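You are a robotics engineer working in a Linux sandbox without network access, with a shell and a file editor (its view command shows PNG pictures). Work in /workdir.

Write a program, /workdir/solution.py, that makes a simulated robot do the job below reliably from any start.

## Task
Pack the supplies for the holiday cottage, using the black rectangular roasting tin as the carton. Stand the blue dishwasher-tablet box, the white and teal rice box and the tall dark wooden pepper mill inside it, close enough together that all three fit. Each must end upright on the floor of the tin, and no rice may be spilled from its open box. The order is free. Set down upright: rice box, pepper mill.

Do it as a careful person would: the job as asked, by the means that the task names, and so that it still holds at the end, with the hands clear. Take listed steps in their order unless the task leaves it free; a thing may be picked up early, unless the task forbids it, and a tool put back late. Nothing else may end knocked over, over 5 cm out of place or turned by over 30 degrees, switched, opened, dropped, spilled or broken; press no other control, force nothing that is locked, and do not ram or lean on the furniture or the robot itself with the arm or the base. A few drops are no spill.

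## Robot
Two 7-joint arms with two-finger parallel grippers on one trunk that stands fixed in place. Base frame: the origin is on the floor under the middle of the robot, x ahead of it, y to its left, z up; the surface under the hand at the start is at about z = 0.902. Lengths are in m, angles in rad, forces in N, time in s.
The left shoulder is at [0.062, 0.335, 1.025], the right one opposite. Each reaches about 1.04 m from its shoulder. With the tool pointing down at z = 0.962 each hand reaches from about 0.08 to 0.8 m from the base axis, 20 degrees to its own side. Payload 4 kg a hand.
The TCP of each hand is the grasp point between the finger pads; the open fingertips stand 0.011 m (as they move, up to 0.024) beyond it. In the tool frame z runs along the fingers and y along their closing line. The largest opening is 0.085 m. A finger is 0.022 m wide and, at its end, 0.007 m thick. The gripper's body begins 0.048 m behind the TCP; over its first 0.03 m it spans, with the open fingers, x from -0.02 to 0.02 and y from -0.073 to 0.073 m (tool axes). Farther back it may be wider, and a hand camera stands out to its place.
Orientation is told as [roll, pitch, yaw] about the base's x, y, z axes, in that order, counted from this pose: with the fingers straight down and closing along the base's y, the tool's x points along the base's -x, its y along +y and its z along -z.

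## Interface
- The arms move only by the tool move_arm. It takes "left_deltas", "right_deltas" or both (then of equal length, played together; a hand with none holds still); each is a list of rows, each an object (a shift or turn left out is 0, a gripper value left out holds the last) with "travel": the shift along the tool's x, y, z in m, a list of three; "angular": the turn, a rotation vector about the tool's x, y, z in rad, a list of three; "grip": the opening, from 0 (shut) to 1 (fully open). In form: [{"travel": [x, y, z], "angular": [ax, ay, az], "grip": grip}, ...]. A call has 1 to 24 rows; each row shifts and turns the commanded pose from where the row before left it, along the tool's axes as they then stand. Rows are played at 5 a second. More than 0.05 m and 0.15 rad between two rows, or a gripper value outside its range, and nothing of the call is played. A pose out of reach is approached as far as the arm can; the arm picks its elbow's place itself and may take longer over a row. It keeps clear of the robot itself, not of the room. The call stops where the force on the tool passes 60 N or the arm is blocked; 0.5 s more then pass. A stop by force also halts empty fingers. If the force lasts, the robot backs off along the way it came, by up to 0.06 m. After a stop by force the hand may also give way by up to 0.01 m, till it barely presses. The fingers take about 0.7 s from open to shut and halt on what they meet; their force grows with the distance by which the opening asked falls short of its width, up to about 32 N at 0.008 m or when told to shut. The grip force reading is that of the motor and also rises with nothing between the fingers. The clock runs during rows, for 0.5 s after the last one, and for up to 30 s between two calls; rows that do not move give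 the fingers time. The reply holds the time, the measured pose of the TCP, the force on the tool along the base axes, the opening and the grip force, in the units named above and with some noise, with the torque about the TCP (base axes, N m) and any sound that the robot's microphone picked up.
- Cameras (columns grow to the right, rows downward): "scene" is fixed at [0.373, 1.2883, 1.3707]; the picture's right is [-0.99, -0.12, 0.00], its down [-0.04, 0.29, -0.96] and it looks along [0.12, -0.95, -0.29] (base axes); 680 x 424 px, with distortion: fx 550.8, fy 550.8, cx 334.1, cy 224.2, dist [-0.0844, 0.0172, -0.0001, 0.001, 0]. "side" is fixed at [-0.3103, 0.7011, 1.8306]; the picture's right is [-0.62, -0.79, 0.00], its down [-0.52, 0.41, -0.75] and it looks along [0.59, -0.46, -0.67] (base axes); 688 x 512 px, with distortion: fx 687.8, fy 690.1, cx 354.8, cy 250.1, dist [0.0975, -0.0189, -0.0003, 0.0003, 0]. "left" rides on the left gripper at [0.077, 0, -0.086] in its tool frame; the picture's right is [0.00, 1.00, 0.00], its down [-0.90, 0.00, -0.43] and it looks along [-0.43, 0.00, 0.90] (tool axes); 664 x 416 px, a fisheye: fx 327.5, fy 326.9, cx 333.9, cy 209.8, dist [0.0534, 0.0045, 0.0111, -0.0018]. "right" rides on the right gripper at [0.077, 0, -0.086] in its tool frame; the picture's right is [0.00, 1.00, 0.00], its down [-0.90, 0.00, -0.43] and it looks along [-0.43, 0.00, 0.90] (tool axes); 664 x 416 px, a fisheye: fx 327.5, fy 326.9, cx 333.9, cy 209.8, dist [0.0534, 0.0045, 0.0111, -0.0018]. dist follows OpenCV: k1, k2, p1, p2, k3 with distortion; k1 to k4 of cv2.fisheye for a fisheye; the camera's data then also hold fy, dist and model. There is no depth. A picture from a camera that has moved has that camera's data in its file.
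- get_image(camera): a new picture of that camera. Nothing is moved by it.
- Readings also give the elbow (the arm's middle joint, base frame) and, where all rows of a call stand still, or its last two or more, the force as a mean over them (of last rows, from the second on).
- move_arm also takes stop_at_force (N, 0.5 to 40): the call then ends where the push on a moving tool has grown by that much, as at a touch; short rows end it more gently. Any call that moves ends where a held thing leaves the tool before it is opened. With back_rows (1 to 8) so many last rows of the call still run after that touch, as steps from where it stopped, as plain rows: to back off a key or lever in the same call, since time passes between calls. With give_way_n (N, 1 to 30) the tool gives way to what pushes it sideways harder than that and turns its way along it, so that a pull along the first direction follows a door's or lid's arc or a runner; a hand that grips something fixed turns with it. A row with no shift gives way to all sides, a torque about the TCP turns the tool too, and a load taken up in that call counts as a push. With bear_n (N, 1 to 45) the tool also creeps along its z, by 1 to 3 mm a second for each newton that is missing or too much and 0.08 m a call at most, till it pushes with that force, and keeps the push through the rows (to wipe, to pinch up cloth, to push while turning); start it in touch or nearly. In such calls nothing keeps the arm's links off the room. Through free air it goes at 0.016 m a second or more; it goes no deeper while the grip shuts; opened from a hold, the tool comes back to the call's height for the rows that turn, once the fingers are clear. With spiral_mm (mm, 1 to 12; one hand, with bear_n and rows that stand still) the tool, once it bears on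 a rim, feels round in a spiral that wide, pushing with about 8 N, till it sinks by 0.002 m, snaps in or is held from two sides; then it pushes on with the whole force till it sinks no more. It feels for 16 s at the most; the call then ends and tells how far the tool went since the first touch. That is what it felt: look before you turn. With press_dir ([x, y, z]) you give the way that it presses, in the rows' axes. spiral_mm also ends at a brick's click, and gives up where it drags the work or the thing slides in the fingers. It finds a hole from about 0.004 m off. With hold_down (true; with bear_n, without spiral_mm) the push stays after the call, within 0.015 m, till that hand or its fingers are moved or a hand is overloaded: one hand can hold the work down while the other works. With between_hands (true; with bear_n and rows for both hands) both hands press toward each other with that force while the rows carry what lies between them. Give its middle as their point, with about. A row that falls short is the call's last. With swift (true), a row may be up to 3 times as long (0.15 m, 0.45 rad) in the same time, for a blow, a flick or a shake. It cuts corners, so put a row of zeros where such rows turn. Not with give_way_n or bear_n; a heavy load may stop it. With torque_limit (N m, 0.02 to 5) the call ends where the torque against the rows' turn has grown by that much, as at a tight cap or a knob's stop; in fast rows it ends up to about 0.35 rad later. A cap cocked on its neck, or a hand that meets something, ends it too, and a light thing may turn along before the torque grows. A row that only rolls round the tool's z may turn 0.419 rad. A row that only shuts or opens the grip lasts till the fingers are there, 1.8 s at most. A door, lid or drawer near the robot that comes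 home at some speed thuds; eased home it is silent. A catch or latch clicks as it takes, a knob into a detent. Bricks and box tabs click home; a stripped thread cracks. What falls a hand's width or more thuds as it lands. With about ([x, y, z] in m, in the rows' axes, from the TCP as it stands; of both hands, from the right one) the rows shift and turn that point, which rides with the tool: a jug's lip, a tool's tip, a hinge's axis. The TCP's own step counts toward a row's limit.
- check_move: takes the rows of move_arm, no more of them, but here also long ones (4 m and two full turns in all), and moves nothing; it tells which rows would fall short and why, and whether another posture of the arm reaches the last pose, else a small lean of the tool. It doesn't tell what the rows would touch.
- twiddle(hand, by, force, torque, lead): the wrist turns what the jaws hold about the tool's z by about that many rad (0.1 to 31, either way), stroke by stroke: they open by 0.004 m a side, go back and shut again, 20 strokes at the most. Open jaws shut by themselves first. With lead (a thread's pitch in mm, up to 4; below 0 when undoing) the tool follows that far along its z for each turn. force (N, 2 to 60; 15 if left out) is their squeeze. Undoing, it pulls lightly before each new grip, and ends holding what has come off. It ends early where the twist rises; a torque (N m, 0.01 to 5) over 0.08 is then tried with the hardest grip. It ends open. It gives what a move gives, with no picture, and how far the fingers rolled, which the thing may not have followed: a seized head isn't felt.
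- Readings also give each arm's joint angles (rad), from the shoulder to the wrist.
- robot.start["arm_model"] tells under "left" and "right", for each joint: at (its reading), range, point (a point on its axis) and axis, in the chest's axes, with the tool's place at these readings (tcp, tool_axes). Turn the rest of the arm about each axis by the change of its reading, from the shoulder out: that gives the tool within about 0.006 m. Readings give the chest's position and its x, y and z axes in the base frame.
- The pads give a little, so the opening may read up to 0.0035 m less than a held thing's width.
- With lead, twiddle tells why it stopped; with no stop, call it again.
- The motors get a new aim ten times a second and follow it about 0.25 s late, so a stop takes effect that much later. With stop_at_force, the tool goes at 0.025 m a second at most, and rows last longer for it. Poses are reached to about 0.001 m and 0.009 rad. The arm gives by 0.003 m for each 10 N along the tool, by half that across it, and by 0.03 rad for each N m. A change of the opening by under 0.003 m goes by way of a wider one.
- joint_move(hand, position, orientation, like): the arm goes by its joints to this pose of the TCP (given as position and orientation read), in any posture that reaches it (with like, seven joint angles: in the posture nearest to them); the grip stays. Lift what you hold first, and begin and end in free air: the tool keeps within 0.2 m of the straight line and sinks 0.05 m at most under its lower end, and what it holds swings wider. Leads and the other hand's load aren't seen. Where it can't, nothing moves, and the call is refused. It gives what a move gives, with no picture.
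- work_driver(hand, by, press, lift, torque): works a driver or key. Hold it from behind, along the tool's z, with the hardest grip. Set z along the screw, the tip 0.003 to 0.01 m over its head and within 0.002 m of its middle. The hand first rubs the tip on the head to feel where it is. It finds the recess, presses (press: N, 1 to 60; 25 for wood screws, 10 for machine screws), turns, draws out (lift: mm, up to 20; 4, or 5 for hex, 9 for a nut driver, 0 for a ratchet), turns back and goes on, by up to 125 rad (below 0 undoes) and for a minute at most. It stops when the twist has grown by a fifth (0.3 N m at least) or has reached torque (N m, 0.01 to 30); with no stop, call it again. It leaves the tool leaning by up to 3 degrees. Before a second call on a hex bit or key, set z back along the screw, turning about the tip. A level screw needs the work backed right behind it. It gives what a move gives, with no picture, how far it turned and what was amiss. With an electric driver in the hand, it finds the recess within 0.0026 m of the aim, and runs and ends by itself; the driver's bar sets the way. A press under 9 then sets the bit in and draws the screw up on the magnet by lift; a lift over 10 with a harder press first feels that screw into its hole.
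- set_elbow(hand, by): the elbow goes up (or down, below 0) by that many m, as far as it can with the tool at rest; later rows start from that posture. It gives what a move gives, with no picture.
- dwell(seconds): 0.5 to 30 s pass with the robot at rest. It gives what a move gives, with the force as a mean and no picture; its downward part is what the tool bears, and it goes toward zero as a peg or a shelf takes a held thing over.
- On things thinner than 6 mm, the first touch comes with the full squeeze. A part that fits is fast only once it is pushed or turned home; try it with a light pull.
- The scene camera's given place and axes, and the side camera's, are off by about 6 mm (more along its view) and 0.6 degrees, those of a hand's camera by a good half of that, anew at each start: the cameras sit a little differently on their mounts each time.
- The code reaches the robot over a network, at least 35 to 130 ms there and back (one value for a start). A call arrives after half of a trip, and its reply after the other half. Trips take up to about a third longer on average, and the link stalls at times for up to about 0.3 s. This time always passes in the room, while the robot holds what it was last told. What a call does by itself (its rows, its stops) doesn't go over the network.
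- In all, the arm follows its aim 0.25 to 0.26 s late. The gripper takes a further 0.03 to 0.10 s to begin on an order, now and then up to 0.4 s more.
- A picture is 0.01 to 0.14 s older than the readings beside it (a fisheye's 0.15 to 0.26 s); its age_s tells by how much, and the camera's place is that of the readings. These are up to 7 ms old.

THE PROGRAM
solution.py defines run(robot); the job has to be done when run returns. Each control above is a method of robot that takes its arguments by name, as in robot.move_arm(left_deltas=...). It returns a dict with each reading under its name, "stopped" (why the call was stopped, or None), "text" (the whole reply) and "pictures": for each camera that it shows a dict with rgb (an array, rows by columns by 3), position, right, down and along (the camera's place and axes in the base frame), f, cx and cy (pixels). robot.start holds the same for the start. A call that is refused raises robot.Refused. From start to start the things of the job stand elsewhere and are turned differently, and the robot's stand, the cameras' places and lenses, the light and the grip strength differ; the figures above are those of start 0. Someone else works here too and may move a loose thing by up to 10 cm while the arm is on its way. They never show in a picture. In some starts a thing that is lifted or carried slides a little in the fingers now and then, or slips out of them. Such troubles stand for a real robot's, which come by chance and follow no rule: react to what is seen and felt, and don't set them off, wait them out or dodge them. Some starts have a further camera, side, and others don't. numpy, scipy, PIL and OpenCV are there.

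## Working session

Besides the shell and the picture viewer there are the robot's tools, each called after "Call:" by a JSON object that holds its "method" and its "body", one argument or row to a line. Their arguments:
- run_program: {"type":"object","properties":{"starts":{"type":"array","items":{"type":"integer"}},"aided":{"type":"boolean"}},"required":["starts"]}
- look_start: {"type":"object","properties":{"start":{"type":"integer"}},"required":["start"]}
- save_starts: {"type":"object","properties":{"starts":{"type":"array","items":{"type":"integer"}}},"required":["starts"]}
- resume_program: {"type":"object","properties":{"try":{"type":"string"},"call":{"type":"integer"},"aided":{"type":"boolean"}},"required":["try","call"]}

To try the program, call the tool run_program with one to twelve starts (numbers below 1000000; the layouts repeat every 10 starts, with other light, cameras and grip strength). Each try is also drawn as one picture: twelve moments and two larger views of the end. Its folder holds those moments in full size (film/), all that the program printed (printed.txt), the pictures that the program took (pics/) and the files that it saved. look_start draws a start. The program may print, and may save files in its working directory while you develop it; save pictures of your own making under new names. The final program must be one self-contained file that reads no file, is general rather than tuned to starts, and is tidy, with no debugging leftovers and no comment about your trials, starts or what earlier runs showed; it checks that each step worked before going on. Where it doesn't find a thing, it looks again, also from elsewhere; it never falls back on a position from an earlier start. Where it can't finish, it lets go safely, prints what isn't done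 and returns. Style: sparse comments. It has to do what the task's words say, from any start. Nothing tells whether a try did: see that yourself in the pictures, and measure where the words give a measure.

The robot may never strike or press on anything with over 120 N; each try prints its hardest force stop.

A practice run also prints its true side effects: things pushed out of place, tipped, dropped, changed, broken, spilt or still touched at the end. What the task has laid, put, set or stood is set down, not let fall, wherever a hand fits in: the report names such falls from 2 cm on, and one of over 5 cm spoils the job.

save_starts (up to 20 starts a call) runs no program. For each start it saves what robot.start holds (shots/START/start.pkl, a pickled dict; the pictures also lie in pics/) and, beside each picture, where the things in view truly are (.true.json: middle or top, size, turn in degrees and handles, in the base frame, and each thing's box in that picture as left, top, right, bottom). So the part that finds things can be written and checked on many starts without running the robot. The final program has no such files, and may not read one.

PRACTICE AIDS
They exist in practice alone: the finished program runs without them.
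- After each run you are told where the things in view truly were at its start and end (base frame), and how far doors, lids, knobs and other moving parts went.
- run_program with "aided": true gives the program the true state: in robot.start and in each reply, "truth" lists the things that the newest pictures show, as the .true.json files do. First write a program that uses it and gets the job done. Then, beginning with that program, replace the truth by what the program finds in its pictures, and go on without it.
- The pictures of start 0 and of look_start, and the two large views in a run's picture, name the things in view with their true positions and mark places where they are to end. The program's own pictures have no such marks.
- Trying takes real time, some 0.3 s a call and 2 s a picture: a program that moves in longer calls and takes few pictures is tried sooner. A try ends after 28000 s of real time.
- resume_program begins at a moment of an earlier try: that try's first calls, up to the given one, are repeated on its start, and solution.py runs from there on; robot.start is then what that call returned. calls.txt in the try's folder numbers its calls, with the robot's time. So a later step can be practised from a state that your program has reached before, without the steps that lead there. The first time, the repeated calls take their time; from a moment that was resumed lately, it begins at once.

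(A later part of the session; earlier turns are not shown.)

Call:
{"method": "run_program", "body": {
  "starts": [32],
  "aided": true
}}

```text
start 32: the program ran to its end; ended at 362 s after 169 calls; force stops 0; side effects: none; picture: runs/011_start32/film.png
truly, at the start (base frame, m): dishwasher tablet box middle [0.642, -0.328, 0.992], turned -142.0 degrees; roasting tin top [0.48, 0.39, 0.908], turned 0.0 degrees; fragrant rice box middle [0.501, -0.344, 0.99], turned -81.0 degrees; pepper mill middle [0.822, 0.431, 0.981], turned -90.0 degrees; roasting tin middle [0.48, 0.39, 0.936], turned 0.0 degrees; table spoon middle [0.751, 0.343, 0.99], turned 129.0 degrees; small whisk middle [0.751, 0.332, 1.004], turned -69.0 degrees; tap spout middle [0.764, -0.159, 1.16], turned to -0.0 degrees (shut 0.0, open 40.0); teaspoon middle [0.5, 0.535, 0.911], turned 5.0 degrees; soap dispenser pump middle [0.64, 0.58, 1.062], slid to -0.0 (shut 0.0, open 0.013); mug middle [0.47, 0.62, 0.951], turned 110.0 degrees; bowl scraper middle [0.776, 0.318, 0.997], turned -64.0 degrees; washing-up liquid cap middle [0.735, 0.515, 1.12], turned -55.0 degrees
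truly, at the end (base frame, m): dishwasher tablet box middle [0.508, 0.361, 0.995], turned 0.0 degrees; roasting tin top [0.48, 0.39, 0.908], turned 0.0 degrees; fragrant rice box middle [0.392, 0.392, 0.993], turned -90.0 degrees; pepper mill middle [0.541, 0.432, 0.985], turned -173.0 degrees; pepper mill head middle [0.541, 0.432, 1.091], turned to 0.0 degrees (shut 0.0, open 360.0); dishwasher tablet middle [0.46, 0.361, 0.932], turned 0.0 degrees; dishwasher tablet middle [0.492, 0.36, 0.932], turned 0.0 degrees; dishwasher tablet middle [0.524, 0.36, 0.932], turned 0.0 degrees; roasting tin middle [0.48, 0.39, 0.936], turned 0.0 degrees; dishwasher tablet middle [0.557, 0.36, 0.932], turned 0.0 degrees; washing-up liquid cap middle [0.735, 0.515, 1.12], turned -55.0 degrees; small whisk middle [0.751, 0.332, 1.004], turned -69.0 degrees; tap spout middle [0.764, -0.159, 1.16], turned to -0.0 degrees (shut 0.0, open 40.0); soap dispenser pump middle [0.64, 0.58, 1.062], slid to -0.0 (shut 0.0, open 0.013); table spoon middle [0.751, 0.343, 0.99], turned 129.0 degrees; cup shelf middle [0.679, -0.468, 0.965], turned to 0.0 degrees (shut 85.0, open 0.0)
truly, parts that move: tap spout turns from 0 (shut) to 40 (open) degrees: -0 at the start, -0 to -0 on the way, -0 at the end; soap dispenser pump slides from 0 (shut) to 13 (open) mm: -0 at the start, -0 to -0 on the way, -0 at the end; pepper mill head turns from 0 (shut) to 360 (open) degrees: -0 at the start, -0 to -0 on the way, 0 at the end; cup shelf turns from 85 (shut) to 0 (open) degrees: -0 at the start, -0 to -0 on the way, 0 at the end; spray bottle trigger turns from 0 (shut) to 20 (open) degrees: -0 at the start, -0 to -0 on the way, -0 at the end; dish rack wing turns from 72 (shut) to 0 (open) degrees: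 -0 at the start, -0 to -0 on the way, -0 at the end; tap lever turns from 0 (shut) to 30 (open) degrees: 0 at the start, 0 to 0 on the way, 0 at the end; tap heat collar turns from 0 (shut) to 70 (open) degrees: 0 at the start, 0 to 0 on the way, 0 at the end
All three stand in the tin. looks 58 t 361.9 picks 5
```

```bash
cd /workdir; r=$(ls runs | tail -1); grep -E " go |SHORT" runs/$r/dev.txt | sed -E 's/ +/ /g; s/ (3|5)? ?off.* J/ J/; s/\b0\.([0-9][0-9])[0-9]/.\1/g; s/ go / /' | awk '{k=$2 $(NF-6) $(NF-5) $(NF-4)} k!=p{print} {p=k}' | cut -c1-110
```

```text
 1.6 left [.37 .26 1.204 -3.142 .00 .00] J0.1 0.0 -0.1 1.3 0.0 1.8 2.9
 12.4 right [.37 -.03 1.227 3.142 .00 .00] J0.7 0.3 -0.0 0.9 0.0 1.9 2.4
 21.6 left [.45 .36 1.270 .00 -.44 .00] J-0.1 -0.1 0.0 1.3 -0.1 1.5 0.1
 24.9 left [.50 .50 1.270 -1.000 -.44 .02] J-0.6 0.4 0.2 0.7 -0.6 2.0 1.5
 29.4 left [.50 .32 1.270 .80 -.50 .00] J0.2 0.1 -0.1 1.1 0.5 1.7 -1.0
 32.6 left [.60 .44 1.270 .00 -.90 .00] J-0.1 0.0 0.2 1.5 -0.4 0.8 0.5
 35.2 left [.56 .33 1.270 .30 -.80 .00] J0.1 -0.0 -0.1 1.5 0.4 1.0 -0.6
 44.5 left [.45 .33 1.270 .00 -.45 .00] J-0.1 -0.1 -0.1 1.3 -0.0 1.5 0.0
 46.5 right [.45 -.22 1.270 .00 -.44 .00] J0.1 -0.0 -0.3 1.3 0.1 1.5 -0.4
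 49.1 right [.57 -.33 1.270 .00 -.44 .00] J-0.1 0.2 -0.2 1.0 0.1 1.5 -0.0
 52.5 right [.56 -.20 1.270 -1.000 -.50 .01] J0.5 0.5 -0.0 0.5 0.6 2.0 -1.3
 57.1 right [.45 -.33 1.270 .90 -.50 .00] J-0.1 0.0 0.3 1.2 -0.5 1.7 1.2
 60.3 right [.38 -.30 1.270 .00 -.90 .00] J-0.4 -0.6 -0.2 1.9 -0.3 1.0 0.3
 63.1 right [.36 -.08 1.270 .30 -.50 .00] J-0.6 -0.3 -1.1 1.3 -0.1 1.5 -0.2
 75.0 right [.46 -.34 1.270 -.01 -.44 .00] J-0.7 -0.1 -0.6 1.3 -0.1 1.5 0.1
 78.9 right [.49 -.32 1.270 -1.416 -.20 .05] J-0.1 0.4 -0.6 0.7 0.5 2.0 -1.6
 87.3 right [.49 -.32 1.110 -1.416 -.20 .00] J-0.3 0.3 -0.6 1.3 0.4 1.6 -1.8
 89.4 right [.49 -.32 1.100 -1.414 -.20 .00] J-0.3 0.4 -0.6 1.3 0.4 1.6 -1.8
 101.0 right [.39 -.33 1.071 -1.571 -.19 .00] J-0.4 0.1 -0.6 1.7 0.3 1.4 -1.9
 106.2 right [.39 -.00 1.071 -1.571 -.19 .00] J0.5 0.6 -0.7 1.1 0.5 1.7 -2.7
 116.0 right [.39 .00 1.270 -1.573 -.00 .18] J0.6 0.5 -0.7 0.6 0.5 2.1 -2.5
 121.2 right [.36 -.04 1.270 .75 -.44 .00] J-0.1 -0.0 -0.8 1.2 -0.0 1.5 0.0
 124.4 right [.45 -.33 1.270 .00 -.45 .00] J-0.4 -0.1 -0.3 1.3 -0.1 1.5 0.1
 126.2 left [.43 .38 1.270 .12 -.44 .00] J-0.1 -0.1 0.0 1.3 -0.0 1.5 0.0
 129.9 left [.37 .01 1.270 -.80 -.44 .00] J0.3 0.1 -0.5 1.2 0.0 1.5 -0.0
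 132.9 left [.39 -.01 1.270 -1.570 -.20 .00] J0.5 0.5 -0.6 0.5 0.2 2.0 0.6
 141.2 left [.39 -.01 1.118 -1.570 -.20 .00] J0.3 0.4 -0.6 1.2 0.1 1.4 0.7
 154.7 left [.39 .15 1.071 -1.571 -.20 .00] J-0.1 0.2 -0.6 1.7 -0.1 1.3 1.2
 157.3 left [.39 .15 1.135 -1.571 -.20 .00] J-0.1 0.1 -0.6 1.5 -0.1 1.5 1.2
 160.2 left [.39 .24 1.135 -1.571 -.20 -.00] J-0.3 0.1 -0.4 1.5 -0.2 1.5 1.5
 163.6 left [.39 .39 1.135 -1.571 -.20 -.00] J-0.6 0.1 -0.2 1.5 -0.2 1.6 1.9
 168.5 left [.39 .39 1.066 -1.571 -.20 -.00] J-0.6 0.1 -0.3 1.7 -0.2 1.4 1.9
 181.6 left [.35 .38 1.270 .16 -.44 .00] J-0.9 -0.3 -0.3 1.5 -0.3 1.6 0.3
 183.9 left [.45 .33 1.270 .00 -.45 .00] J-0.8 -0.1 -0.7 1.3 -0.1 1.5 0.1
 186.1 right [.60 -.32 1.270 .01 -.44 .00] J-0.2 0.3 -0.4 0.9 0.2 1.5 -0.1
 188.9 right [.64 -.32 1.270 .65 -.31 -.08] J-0.1 0.7 -0.4 0.2 0.2 2.0 0.6
 197.4 right [.64 -.32 1.115 .65 -.20 -.00] J-0.3 0.6 -0.5 0.9 0.2 1.5 0.6
 212.1 right [.39 -.33 1.076 1.571 -.19 -.00] J-0.9 0.1 -0.8 1.7 -0.1 1.4 1.7
 217.0 right [.39 -.02 1.077 1.571 -.19 -.00] J0.0 0.4 -0.9 1.5 0.2 1.3 0.7
 226.4 right [.39 -.02 1.270 1.569 -.19 -.00] J0.3 0.4 -0.8 0.7 0.2 2.0 0.6
 229.2 right [.36 -.04 1.270 .75 -.44 .00] J-0.0 -0.0 -0.7 1.2 -0.0 1.5 0.0
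 232.4 right [.45 -.33 1.270 .00 -.45 .00] J-0.4 -0.1 -0.3 1.3 -0.1 1.5 0.1
 234.4 left [.35 .38 1.270 .16 -.44 .00] J-0.8 -0.3 -0.3 1.5 -0.2 1.6 0.3
 238.4 left [.36 .00 1.270 -.81 -.44 .00] J-0.3 0.2 -1.3 1.2 0.2 1.5 -0.2
 241.4 left [.39 -.02 1.270 -1.567 -.20 .00] J0.4 0.6 -1.2 0.5 0.6 2.1 0.5
 249.5 left [.39 -.02 1.124 -1.567 -.20 .00] J0.1 0.6 -1.3 1.2 0.5 1.5 0.4
 251.5 left [.39 -.02 1.114 -1.568 -.20 -.00] J0.0 0.6 -1.3 1.3 0.5 1.5 0.4
 262.7 left [.39 .15 1.077 -1.571 -.20 .00] J-0.7 0.5 -1.6 1.6 0.4 1.4 0.7
 269.8 left [.50 .20 1.141 .00 -.20 .00] J-0.4 0.4 -1.0 1.3 0.4 1.5 -0.6
 273.1 left [.50 .35 1.141 .00 -.20 .00] J-0.8 0.3 -1.0 1.4 0.3 1.4 -0.2
 286.7 left [.50 .35 1.270 .00 -.20 .00] J-0.6 0.4 -1.0 0.8 0.4 1.9 -0.2
 289.2 left [.35 .38 1.270 .16 -.44 .00] J-1.1 -0.4 -0.4 1.5 -0.4 1.6 0.4
 292.1 left [.46 .31 1.270 .75 -.54 .00] J-1.7 -0.5 -1.2 1.2 -0.3 1.5 -0.4
 295.4 left [.35 .38 1.270 .16 -.44 .00] J-1.1 -0.4 -0.4 1.5 -0.4 1.6 0.4
 298.6 left [.46 .31 1.270 .75 -.54 .00] J-1.7 -0.5 -1.2 1.2 -0.3 1.5 -0.4
 302.8 left [.46 .39 1.270 -.64 -.54 .00] J-1.1 0.1 -0.6 1.2 -0.4 1.6 1.1
 306.5 left [.75 .42 1.270 .12 -.64 .00] J-0.2 0.6 -0.4 0.5 0.3 1.4 -0.1
 308.5 left [.79 .43 1.270 .00 -.75 .00] J-0.3 0.6 -0.5 0.5 0.2 1.2 0.1
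 315.1 left [.79 .43 1.158 .00 -.75 .00] J-0.4 0.6 -0.5 1.0 0.3 0.8 0.0
 321.8 left [.82 .43 1.078 .00 -.75 .00] J-0.4 0.7 -0.5 1.1 0.3 0.7 -0.0
 328.6 left [.82 .43 1.230 .00 -.75 -.00] J-0.3 0.7 -0.5 0.6 0.3 1.2 0.1
 335.5 left [.61 .45 1.171 -1.450 -.74 .06] J-0.8 0.9 -1.0 0.5 -0.0 1.9 1.5
 338.2 left [.54 .43 1.171 -1.450 -.75 .00] J-1.0 0.8 -1.1 0.9 -0.1 1.8 1.5
 345.4 left [.54 .43 1.058 -1.450 -.75 .00] J-1.0 0.8 -1.0 1.1 -0.1 1.6 1.6
 349.6 left [.54 .43 1.159 -1.449 -.75 -.00] J-1.0 0.8 -1.1 0.9 -0.1 1.8 1.5
 351.6 left [.54 .43 1.270 -1.449 -.74 .15] J-1.0 0.7 -1.1 0.7 -0.2 1.9 1.4
 355.7 left [.35 .38 1.270 .16 -.44 .00] J-1.8 -0.5 -0.6 1.4 -0.7 1.8 0.8
 358.6 left [.46 .31 1.270 .75 -.54 .00] J-2.0 -0.8 -0.8 1.2 -0.8 1.8 0.0
 361.9 left [.45 .33 1.270 .00 -.45 .00] J-1.9 -0.5 -0.9 1.3 -0.7 1.7 0.7
```

```bash
cd /workdir; ls; wc -l main.py devtail.py
```

```text
aided.py
base.py
cam.py
dbg.py
devtail.py
main.py
main_v1.py
motion.py
pack.py
pics
runs
sheet.py
shots
show.py
solution.py
start0
t1.py
t10.py
t11.py
t12.py
t13.py
t14.py
t15.py
t16.py
t17.py
t2.py
t3.py
t4.py
t5.py
t6.py
t7.py
t8.py
t9.py
tools_list.py
tr.sh
v
vis_core.py
vis_find.py
  855 main.py
   80 devtail.py
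  935 total
```

```bash
cd /workdir; sed -n 1,520p main.py
```

```text
"""Stands the tablet box, the rice box and the pepper mill in the roasting tin.

The right arm brings each box to the front ledge of the sink; the left arm does the packing.
A spot is [x, y, z, yaw, pitch, roll]. A thing's spot is the middle of its top. A hand's spot is its TCP,
with x toward its camera and z back along the fingers. A grasp is a hand's spot in the frame of a thing.
"""
import copy
import functools
import itertools

import cv2
import numpy as np
from scipy.optimize import least_squares
from scipy.spatial.transform import Rotation as Rot

JAWS = 0.085
TRAVEL_Z = 1.27
CAMERA, CAMERA_TILT = np.array([0.077, 0, 0.086]), 0.445
TOOL_AXES, HOME_AXES = np.diag([1.0, -1, -1]), np.diag([-1.0, 1, -1])
STANDING = (0.02, 0.02, 0.003, 0.2, 1e-4, 1e-4)
UNSEEN, POOR_FIT, GOOD_FIT, SURE_FIT = -1, 0.45, 0.8, 0.9


class Stuck(Exception):
    pass


# Geometry

def unit(angle):
    return np.array([np.cos(angle), np.sin(angle)])


def wrap(angle, around=0.0, period=2 * np.pi):
    return (angle - around + period / 2) % period - period / 2 + around


def spot_of(x=0.0, y=0.0, z=0.0, yaw=0.0, pitch=0.0, roll=0.0):
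    return np.array([x, y, z, yaw, pitch, roll], float)


def turn_of(spot):
    return Rot.from_euler('ZYX', spot[3:]).as_matrix()


def placed(spot, points):
    return spot[:3] + points @ turn_of(spot).T


def compose(frame, spot):
    return np.r_[placed(frame, spot[:3]), Rot.from_matrix(turn_of(frame) @ turn_of(spot)).as_euler('ZYX')]


def inverse(spot):
    return np.r_[-spot[:3] @ turn_of(spot), Rot.from_matrix(turn_of(spot).T).as_euler('ZYX')]


def relative(frame, spot):
    return compose(inverse(frame), spot)


def raised(spot, by):
    return spot + spot_of(z=by)


def at_height(spot, z):
    return raised(spot, z - spot[2])


def levelled(spot):
    return spot_of(*spot[:4])


def facing(spot, yaw):
    """The spot or its half turn, whichever is nearer to the yaw."""
    return spot_of(*spot[:3], wrap(spot[3], yaw, np.pi))


def apart(a, b):
    return np.linalg.norm(a[:2] - b[:2])


def rounded(length, width, corner):
    """Points on the four sides of a rounded rectangle, and their outward normals."""
    points, out = np.zeros((2, 4, 15, 3))
    for k in range(4):
        far, straight = np.roll([length / 2 - corner, width / 2 - corner], k)
        along = np.linspace(-1, 1, 15) * (straight + 0.6 * corner)
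        flat = np.clip(along, -straight, straight)
        out[k, :, :2] = unit(k * np.pi / 2 + (along - flat) / corner).T
        points[k, :, :2] = far * unit(k * np.pi / 2) + np.outer(flat, unit((k + 1) * np.pi / 2))
    return points + corner * out, out


def finger_parts(opening):
    """Corners, in the hand's frame, of convex pieces that cover the fingers."""
    y = opening / 2
    tip = 0.0306 - np.sqrt(0.0572 ** 2 - (y - 0.005) ** 2)
    pad = [(y, tip), (y + 0.008, tip), (y + 0.016, tip + 0.032), (y + 0.016, tip + 0.046), (y, tip + 0.046)]
    link = [(y + 0.001, tip + 0.04), (y + 0.032, tip + 0.044), (y + 0.036, tip + 0.058), (y + 0.036, 0.09),
            (0.005, 0.09), (0.005, 0.075)]
    return [np.array([(x, side * b, c) for x in (-half, half) for b, c in shape])
            for side in (-1, 1) for shape, half in ((pad, 0.0115), (link, 0.02))]


PALM = np.array(list(itertools.product((0, 0.034), (-0.04, 0, 0.04), (0.063, 0.075))))


# Pictures

class View:
    """A hand-camera picture. All views of a hand share one mount: the camera's error in place and turn."""

    def __init__(self, picture, mount, hand):
        self.mount, self.hand = mount, hand
        self.given = np.array(picture['position']), np.array([picture[k] for k in ('right', 'down', 'along')])
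        self.focal, self.centre = np.array([picture['f'], picture['fy']]), np.array([picture['cx'], picture['cy']])
        self.lens = [*picture['dist'][::-1], 1]
        self.colour = cv2.GaussianBlur(picture['rgb'].astype(np.float32), (0, 0), 0.7)
        self.colour /= max(np.percentile(self.colour, 92, axis=(0, 1)).mean(), 1)
        self.free = np.pad(np.ones(np.subtract(self.colour.shape[:2], 8), np.float32), 4)

    def without(self, solids):
        """The same view, less whatever these convex solids hide."""
        view, hidden = copy.copy(self), np.zeros(self.free.shape, np.uint8)
        for corners in solids:
            cv2.fillConvexPoly(hidden, cv2.convexHull(self.project(corners).astype(np.int32)), 1)
        view.free = self.free * (1 - cv2.dilate(hidden, np.ones((9, 9), np.uint8)))
        return view

    def frame(self, mount=None):
        mount = self.mount if mount is None else mount
        place, rows = self.given
        return place + mount[:3] @ rows, Rot.from_rotvec(mount[3:]).as_matrix() @ rows

    def project(self, points):
        place, rows = self.frame()
        q = (points - place) @ rows.T
        radius = np.maximum(np.hypot(q[..., 0], q[..., 1]), 1e-9)
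        angle = np.minimum(np.arctan2(radius, q[..., 2]), 1.4)
        return self.centre + self.focal * q[..., :2] * (angle * np.polyval(self.lens, angle ** 2) / radius)[..., None]

    def rays(self, pixels):
        q = (pixels - self.centre) / self.focal
        angle = bent = np.linalg.norm(q, axis=-1, keepdims=True) + 1e-9
        for _ in range(12):
            angle = bent / np.polyval(self.lens, angle ** 2)
        return np.concatenate([q / bent * np.sin(angle), np.cos(angle)], -1)

    def colours(self, pixels):
        """Colours at these pixels, the channel first."""
        return np.moveaxis(sample(self.colour, pixels), -1, 0).copy()


def sample(image, pixels):
    flat = pixels.reshape(-1, 2).astype(np.float32)
    padded = np.pad(flat, ((0, -len(flat) % 256), (0, 0))).reshape(-1, 256, 2)
    values = cv2.remap(image, padded, None, cv2.INTER_LINEAR, borderValue=0)
    return values.reshape(-1, *image.shape[2:])[:len(flat)].reshape(pixels.shape[:-1] + image.shape[2:])


def share(views, points, test):
    """The mean of a colour test over the views and over the points' last axis, as far as they are in view."""
    pixels = [view.project(points) for view in views]
    seen = np.array([sample(view.free, at) for view, at in zip(views, pixels)])
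    passed = seen * [test(view.colours(at)) for view, at in zip(views, pixels)]
    return passed.sum((0, -1)) / (seen.sum((0, -1)) + 0.1)


def ramp(value, zero, one):
    return np.clip((value - zero) / (one - zero), 0, 1)


def dull(colour):
    warmth = colour[0] - colour[2]
    return ramp(warmth, 0.26, 0.17) * ramp(warmth, -0.2, -0.12) * ramp(colour.mean(0), 0.95, 0.75)


def dark(colour):
    return ramp(colour.max(0), 0.65, 0.45)


def wooden(colour):
    return ramp((colour[0] - colour[2]) / (colour[0] + colour[2] + 0.01), 0.09, 0.17)


def white(colour):
    return (1 - wooden(colour)) * ramp(colour.min(0), 0.4, 0.6)


def contrast(change, tint):
    """The strength of a change of colour; one toward the given tint counts most."""
    return np.maximum(np.tensordot(np.float32(tint), change, 1), 0.35 * abs(change).max(0))


def level_grid(spot, reach, cell):
    ticks = np.arange(-reach, reach, cell)
    x, y = np.meshgrid(spot[0] + ticks, spot[1] + ticks, indexing='ij')
    return np.dstack([x, y, np.full_like(x, spot[2])])


def peaks(score):
    score = score.astype(np.float32)
    tops = np.argwhere((score == cv2.dilate(score, np.ones((7, 7), np.uint8))) & (score > 0))
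    return [tuple(i) for i in tops[np.argsort(-score[tuple(tops.T)])[:3]]]


def calibrate(views):
    """Sets the views' mount so that the rays to matching features meet. False if too few match."""
    sift, features, pairs = cv2.SIFT_create(contrastThreshold=0.012), [], []
    for view in views:
        grey = np.uint8(np.clip(230 * view.colour.mean(-1) ** 0.7, 0, 255))
        points, codes = sift.detectAndCompute(grey, view.free.astype(np.uint8))
        if len(points) > 10:
            features.append((view, view.rays(np.array([p.pt for p in points])), codes))
    for (a, rays_a, codes_a), (b, rays_b, codes_b) in itertools.combinations(features, 2):
        found = [(m.queryIdx, m.trainIdx) for m, n in cv2.BFMatcher().knnMatch(codes_a, codes_b, k=2)
                 if m.distance < 0.75 * n.distance]
        if found and np.linalg.norm(a.given[0] - b.given[0]) > 0.03:
            i, j = np.array(found).T
            pairs.append((a, b, rays_a[i], rays_b[j]))
    if not pairs:
        return False

    def misses(mount):
        out = []
        for a, b, u, v in pairs:
            (place_a, rows_a), (place_b, rows_b) = a.frame(mount), b.frame(mount)
            u, v, base = u @ rows_a, v @ rows_b, place_b - place_a
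            nu, nv = np.cross(u, base), np.cross(v, base)
            out.append((nu * v).sum(1) / np.sqrt((nu ** 2 + nv ** 2).sum(1)) * a.focal[0])
        return np.concatenate(out)

    mount, spread = np.zeros(6), np.repeat([0.003, 0.006], 3)
    for limit in (8, 3, 1.5, 1):
        near = abs(misses(mount)) < limit
        mount = least_squares(lambda m: np.r_[misses(m)[near] * 3 / limit, 0.7 * m / spread], mount,
                              loss='soft_l1', x_scale=spread).x
    if near.sum() < 100:
        return False
    views[0].mount[:] = mount
    return True


# Things

class Solid:
    def __init__(self, name, length, width, height, corner):
        self.name, self.length, self.width, self.height, self.corner = name, length, width, height, corner
        self.footprint = rounded(length, width, corner)[0].reshape(-1, 3)
        self.hull = np.vstack([self.footprint, self.footprint - [0, 0, height]])

    def distance(self, spot, points):
        """Level distances from the footprint; below 0 inside it."""
        local = abs((points - spot[:3]) @ turn_of(spot))[..., :2]
        beyond = local - [self.length / 2 - self.corner, self.width / 2 - self.corner]
        return np.linalg.norm(np.maximum(beyond, 0), axis=-1) + np.minimum(beyond.max(-1), 0) - self.corner


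class Vessel(Solid):
    """An open box or tin, known by the size of its dull opening."""
    loose = (0.01, 0.003, 0.01, 0.02, 0.05, 0.01)

    def __init__(self, name, size, opening, tint):
        super().__init__(name, *size)
        self.tint = tint
        self.rim, self.out = rounded(*opening)
        self.inner = self.rim - 0.005 * self.out

    def outline(self, spot, view):
        """Points of each side, points 1 mm along from them, and points 1 mm to the bright side."""
        return placed(spot, self.rim + 0.001 * np.stack([0 * self.out, np.cross([0, 0, 1], self.out), self.out]))

    def likeness(self, views, spot):
        return share(views, placed(spot, self.inner.reshape(-1, 3)), dull)

    def guesses(self, views, near, reach, cell=0.0025):
        grid, angles = level_grid(near, reach + self.length / 2, cell), np.radians(np.arange(0, 360, 5))
        edge, inside, total = np.full((72, *grid.shape[:2]), 0.05, np.float32), 0.15, 0.2
        for view in views:
            pixels = view.project(grid)
            flat = np.array([cv2.GaussianBlur(channel, (0, 0), 0.8) for channel in view.colours(pixels)])
            seen = cv2.erode(sample(view.free, pixels), np.ones((5, 5), np.uint8))
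            dx, dy = np.gradient(np.log(flat + 0.04), axis=(1, 2))
            for layer, (c, s) in zip(edge, np.float32(unit(angles).T)):
                rise = contrast(c * dx + s * dy, self.tint) - contrast(abs(c * dy - s * dx), self.tint)
                layer += seen * ramp(rise, 0, 0.2)
            inside, total = inside + seen * dull(flat), total + seen
        edge, inside = edge / total, inside / total

        def mean(image, yaw, points):
            steps = np.round(placed(spot_of(yaw=yaw), points)[:, :2] / cell).astype(int)
            return sum(np.roll(image, -step, (0, 1)) for step in steps) / len(steps)

        scores = np.ones((36, *grid.shape[:2]), np.float32)
        for i, k in itertools.product(range(36), range(4)):
            scores[i] *= 0.15 + mean(edge[(i + 18 * k) % 72], angles[i], self.rim[k, 1::2])
            scores[i] *= 0.1 + mean(inside, angles[i], self.inner[k, 1::4])
        within = np.linalg.norm(grid - near[:3], axis=-1) < reach
        return [spot_of(*grid[i, j], wrap(angles[scores[:, i, j].argmax()], near[3], np.pi))
                for i, j in peaks(scores.max(0) * within)]


class Mill(Solid):
    """Known by the bright knob on its tall dark body."""
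    loose, tint = (0.01, 0.003, 0.01, 1e-4, 0.04, 1e-4), (1, 0, 0)
    crown = np.array([[*(0.013 * unit(a)), -0.012] for a in np.arange(8) * np.pi / 4])
    body = np.vstack([crown, [[0, 0, z] for z in np.linspace(-0.06, -0.16, 6)]])

    def outline(self, spot, view):
        ray = spot[:3] - view.frame()[0]
        ray /= np.linalg.norm(ray)
        across = np.cross(ray + 0.2 * turn_of(view.hand)[:, 0], [0, 0, 1])
        across /= np.linalg.norm(across)

        def arc(depth, radius, half_height, facing, bright):
            up = facing * np.cross(across, ray) * np.hypot(ray[2], half_height / radius * np.hypot(*ray[:2]))
            c, s = unit(np.linspace(-1.4, 1.4, 15))[..., None]
            out, along = c * up + s * across, c * across - s * up
            return placed(spot, [0, 0, -depth]) + radius * out + 0.001 * np.stack([0 * out, along, bright * out])

        knob = [arc(0, 0.0052, 0.0024, facing, -1) for facing in (1, -1)]
        return np.stack([*knob, arc(0.017, 0.022, 0.0135, 1, 1)], 1)

    def likeness(self, views, spot):
        knob = share(views, placed(spot, self.crown * [0.2, 0.2, 0]), lambda colour: ramp(colour.min(0), 0.25, 0.45))
        return min(share(views, placed(spot, self.body), dark), knob + 0.3)

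    def guesses(self, views, near, reach):
        grid, score, total = level_grid(near, reach, 0.0025), -2.3, 0.5
        for view in views:
            pixels = view.project(grid)
            knob = cv2.blur(np.clip(view.colours(pixels).min(0) - 0.3, 0, 0.4), (3, 3))
            body = np.mean([dark(view.colours(view.project(grid + point))) for point in self.body], 0)
            seen = sample(view.free, pixels)
            score, total = score + seen * np.log(0.01 + knob * body ** 2), total + seen
        return [spot_of(*grid[i], near[3]) for i in peaks(np.exp(score / total))]


TABLETS = Vessel('tablet box', (0.15, 0.07, 0.177, 0.002), (0.1397, 0.0552, 0.008), (0, 0, 1))
RICE = Vessel('rice box', (0.115, 0.047, 0.172, 0.002), (0.1042, 0.0344, 0.007), (0, 0, 1))
MILL = Mill('pepper mill', 0.054, 0.054, 0.2185, 0.027)
TIN = Vessel('roasting tin', (0.294, 0.2, 0.067, 0.036), (0.2945, 0.1985, 0.036), (2, 0, -2))
TIN_FLOOR, TIN_DEPTH = Solid('floor', 0.246, 0.15, 0, 0.015), 0.063
SLOTS = {RICE: (-0.09, 0.002, -np.pi / 2), TABLETS: (0.029, -0.031, 0), MILL: (0.06, 0.041, -1.45)}
GATES = {RICE: (0, -0.15, 0), TABLETS: (0, -0.15, 0), MILL: (0.075, 0.02, 0)}
# The width between the pads, and by how much less they are asked to close: the cartons crush easily.
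GRIPS = {RICE: (0.047, 0.0045), TABLETS: (0.07, 0.005), MILL: (0.044, 0.009)}


def edges(view, thing, spot, reach):
    """Where the picture has the thing's outline, within reach of where the spot puts it."""
    at, ahead, outside = view.project(thing.outline(spot, view))
    tangent = (ahead - at) / np.linalg.norm(ahead - at + 1e-9, axis=-1, keepdims=True)
    normal = tangent[..., ::-1] * [1, -1]
    scale = ((outside - at) * normal).sum(-1, keepdims=True)
    normal, ticks = normal * np.sign(scale), np.linspace(-1, 1, 41)
    steps = ticks * np.clip(abs(scale) * reach / 0.001, 2.5, 40)
    line = at[..., None, :] + steps[..., None] * normal[..., None, :]
    before, after = (np.mean([view.colours(line + (k * normal + t * tangent)[..., None, :]) for t in (-2, 0, 2)], 0)
                     for k in (-1.2, 1.2))
    rise = contrast(after - before, thing.tint) * (sample(view.free, line) > 0.99)
    pick = np.argmax(rise * (1 - 0.6 * ticks ** 2), -1)[..., None]
    strength = np.take_along_axis(rise / ((after + before).mean(0) / 2 + 0.1), pick, -1)[..., 0]
    seen = sample(view.free, at) > 0.99
    weight = ramp(strength, 0, 0.15) * seen * (abs(ticks[pick[..., 0]]) < 1)
    return at + np.take_along_axis(steps, pick, -1) * normal, normal / np.maximum(1, abs(scale) / 2), weight, seen


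def fit(views, thing, guess, spread=STANDING):
    """Fits the outline to the pictures. Gives a score from 0 to 1, or UNSEEN, and the spot."""
    spot, spread = guess.copy(), np.array(spread)
    for reach in (0.008, 0.005, 0.003, 0.002):
        at, normal, weight, seen = map(np.array, zip(*[edges(view, thing, spot, reach) for view in views]))

        def misses(s):
            return ((np.array([view.project(thing.outline(s, view)[0]) for view in views]) - at) * normal).sum(-1)

        slopes = np.array([(misses(spot + 1e-5 * d) - misses(spot)).ravel() / 1e-5 for d in np.eye(6)])
        for _ in range(5):
            miss = misses(spot).ravel()
            pull = slopes * 0.2 * weight.ravel() / (1 + (miss / (500 * reach)) ** 2)
            spot -= np.linalg.solve(pull @ slopes.T + np.diag(spread ** -2), pull @ miss + (spot - guess) / spread ** 2)
    count = seen.sum((0, 2))
    shown = count >= 4
    if not (shown[::2].any() and shown[1::2].any()) or shown.sum() < 3 and thing is not TIN:
        return UNSEEN, spot
    sides = (weight * (abs(misses(spot)) < 2)).sum((0, 2))[shown] / count[shown]
    return (0.75 * sides.mean() + 0.25 * sides.min()) * min(1, thing.likeness(views, spot) / 0.8), spot


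def best_fit(views, thing, guesses, spread=STANDING):
    return max((fit(views, thing, guess, spread) for guess in guesses), key=lambda f: f[0], default=(UNSEEN, None))


def find_ledge(views, z):
    """The middle of the sink's white ledge, where it borders the wooden counter ahead of the robot."""
    edge = [spot_of(x, -0.02, z, yaw) for x in np.arange(0.2, 0.56, 0.002) for yaw in np.linspace(-0.2, 0.2, 21)]

    def strip(depths, test):
        points = np.array(list(itertools.product(depths, np.linspace(-0.24, 0.16, 9), [0])))
        return share(views, np.array([placed(spot, points) for spot in edge]), test)

    score = strip((-0.002, -0.006, -0.012), wooden) * strip((0.002, 0.006, 0.03, 0.055), white)
    return compose(edge[score.argmax()], spot_of(0.041)) if score.max() > 0.4 else None


# Arms

class Arm:
    def __init__(self, robot, side):
        self.robot, self.side, self.mount = robot, side, np.zeros(6)
        self.sign = 1 if side == 'left' else -1
        self.shoulder = np.add(robot.start['chest position'], robot.start['arm_model'][side]['point'][1])
        self.rest = spot_of(0.45, 0.33 * self.sign, TRAVEL_Z, 0, -0.45)
        self.asked = JAWS
        self.read(robot.start)

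    def read(self, reply):
        turn = Rot.from_euler('xyz', reply[self.side + '_orientation']).as_matrix() @ HOME_AXES @ TOOL_AXES
        self.spot = self.unwound(np.r_[reply[self.side + '_position'], Rot.from_matrix(turn).as_euler('ZYX')])
        self.opening, self.squeeze = reply[self.side + '_opening'], reply[self.side + '_grasp_force']
        return not reply.get('stopped')

    def bearing(self, spot):
        return np.arctan2(spot[1] - self.shoulder[1], spot[0] - self.shoulder[0])

    def unwound(self, spot):
        return np.r_[spot[:3], wrap(spot[3], self.bearing(spot)), spot[4:]]

    def margin(self, spot):
        """Above 0 where the arm's length and its wrist allow the spot; 1 is ample."""
        back = turn_of(spot)[:, 2]
        wrist = spot[:3] + 0.31 * back - self.shoulder
        span = np.linalg.norm(wrist)
        way = wrist / span
        up = [0, 0, 1] - way[2] * way
        slant = np.arccos(np.clip((0.3143 ** 2 + span ** 2 - 0.4208 ** 2) / (2 * 0.3143 * span), -1, 1))
        bend = np.arccos(np.clip((up / np.linalg.norm(up) * np.sin(slant) - way * np.cos(slant)) @ back, -1, 1))
        twist = abs(self.unwound(spot)[3] - np.arctan2(way[1], way[0]))
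        return min((0.733 - span) / 0.02, (span - 0.25) / 0.02, (2.04 - bend) / 0.1, (2.9 - twist) / 0.2)

    def reachable(self, spot):
        """The spot, with the fingers tipped away from the shoulder as far as the reach needs."""
        c, s = unit(self.bearing(spot) - spot[3])
        options = [spot + tip * spot_of(pitch=-c, roll=s) for tip in np.arange(0, 0.9, 0.02)]
        return max(options, key=lambda option: min(self.margin(option), 0.3))

    def viewpoint(self, target, swing=0.0, back=0.0):
        """A spot at travelling height from which the camera faces the target."""
        heading, options = self.bearing(target) + swing, []
        for lean in np.arange(CAMERA_TILT + back, 1.2, 0.05):
            ahead, _, above = placed(spot_of(pitch=-lean), CAMERA)
            ahead += (TRAVEL_Z + above - target[2]) * np.tan(lean - CAMERA_TILT + 0.03)
            options.append(spot_of(*(target[:2] - ahead * unit(heading)), TRAVEL_Z, heading, -lean))
        return max(options, key=lambda option: min(self.margin(option), 0.6))

    def play(self, rows, **limits):
        return all(self.read(self.robot.move_arm(**{self.side + '_deltas': rows[i:i + 24]}, **limits))
                   for i in range(0, len(rows), 24))

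    def go(self, *path, step=0.04, turn=0.13, opening=None, touch=None):
        """Moves through the spots in straight lines. False if the arm was stopped."""
        rows, start = [], self.spot
        for end in map(self.unwound, path):
            change = end - start
            count = int(np.ceil(max(np.linalg.norm(change[:3]) / step, np.linalg.norm(change[3:]) / turn, 1)))
            spots = [start + change * t for t in np.r_[0, (np.arange(count) + 0.5) / count, 1]]
            for a, b in zip(spots, spots[1:]):
                axes = turn_of(a) @ TOOL_AXES
                rows.append({'travel': ((b - a)[:3] @ axes).tolist(),
                             'angular': Rot.from_matrix(axes.T @ turn_of(b) @ TOOL_AXES).as_rotvec().tolist()})
            start = end
        rows += [{'travel': [0, 0, 0]} for _ in range(3)]
        if opening is not None:
            rows[0]['grip'] = min(opening / JAWS, 1)
        return self.play(rows, **({'stop_at_force': touch} if touch else {}))

    def grip(self, opening):
        self.asked = opening
        self.play([{'grip': min(opening / JAWS, 1)}, {'travel': [0, 0, 0]}, {'travel': [0, 0, 0]}])

    def holding(self):
        """Whether something is between the pads. Tightens a slack grip by one step."""
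        if 2 < self.squeeze < 12:
            self.grip(self.asked - 0.0032)
        return self.squeeze > 5

    def travel(self, spot):
        """Goes up, then over everything to above the spot."""
        if self.spot[2] < TRAVEL_Z - 0.01:
            self.go(self.reachable(at_height(self.spot, TRAVEL_Z)))
        self.go(self.reachable(at_height(spot, max(spot[2], TRAVEL_Z))), opening=JAWS)

    def unfold(self):
        """Takes up the elbow-high posture, with the camera outward, that margin() assumes."""
        self.go(at_height(self.spot, max(self.spot[2], 1.2)))
        angles = Rot.from_matrix(turn_of(self.rest) @ TOOL_AXES @ HOME_AXES).as_euler('xyz')
        try:
            self.read(self.robot.joint_move(hand=self.side, position=self.rest[:3].tolist(),
                                            orientation=angles.tolist(), like=[0, 0.1, 0, 1.15, 0, 1.45, 0]))
        except self.robot.Refused:
            self.travel(self.rest)

    def look(self):
        """Gives a view without the fingers, and one for what is between them."""
        picture = self.robot.get_image(camera=self.side)['pictures'][self.side]
        close = View(picture, self.mount, self.spot).without([placed(self.spot, PALM)])
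        return close.without([placed(self.spot, part) for part in finger_parts(self.opening)]), close


def finger_room(hand, opening, box, spot):
    """The least distance between the fingers and a box, whose top flaps lean inward."""
    points = placed(hand, np.vstack([(t * part + (1 - t) * part[:, None]).reshape(-1, 3)
                                     for part in finger_parts(opening) for t in (0.25, 0.5)]))
    above = points[:, 2] - spot[2]
    return np.maximum(box.distance(spot, points) + 0.004 * ramp(above, -0.02, 0), above).min()


# The job
```

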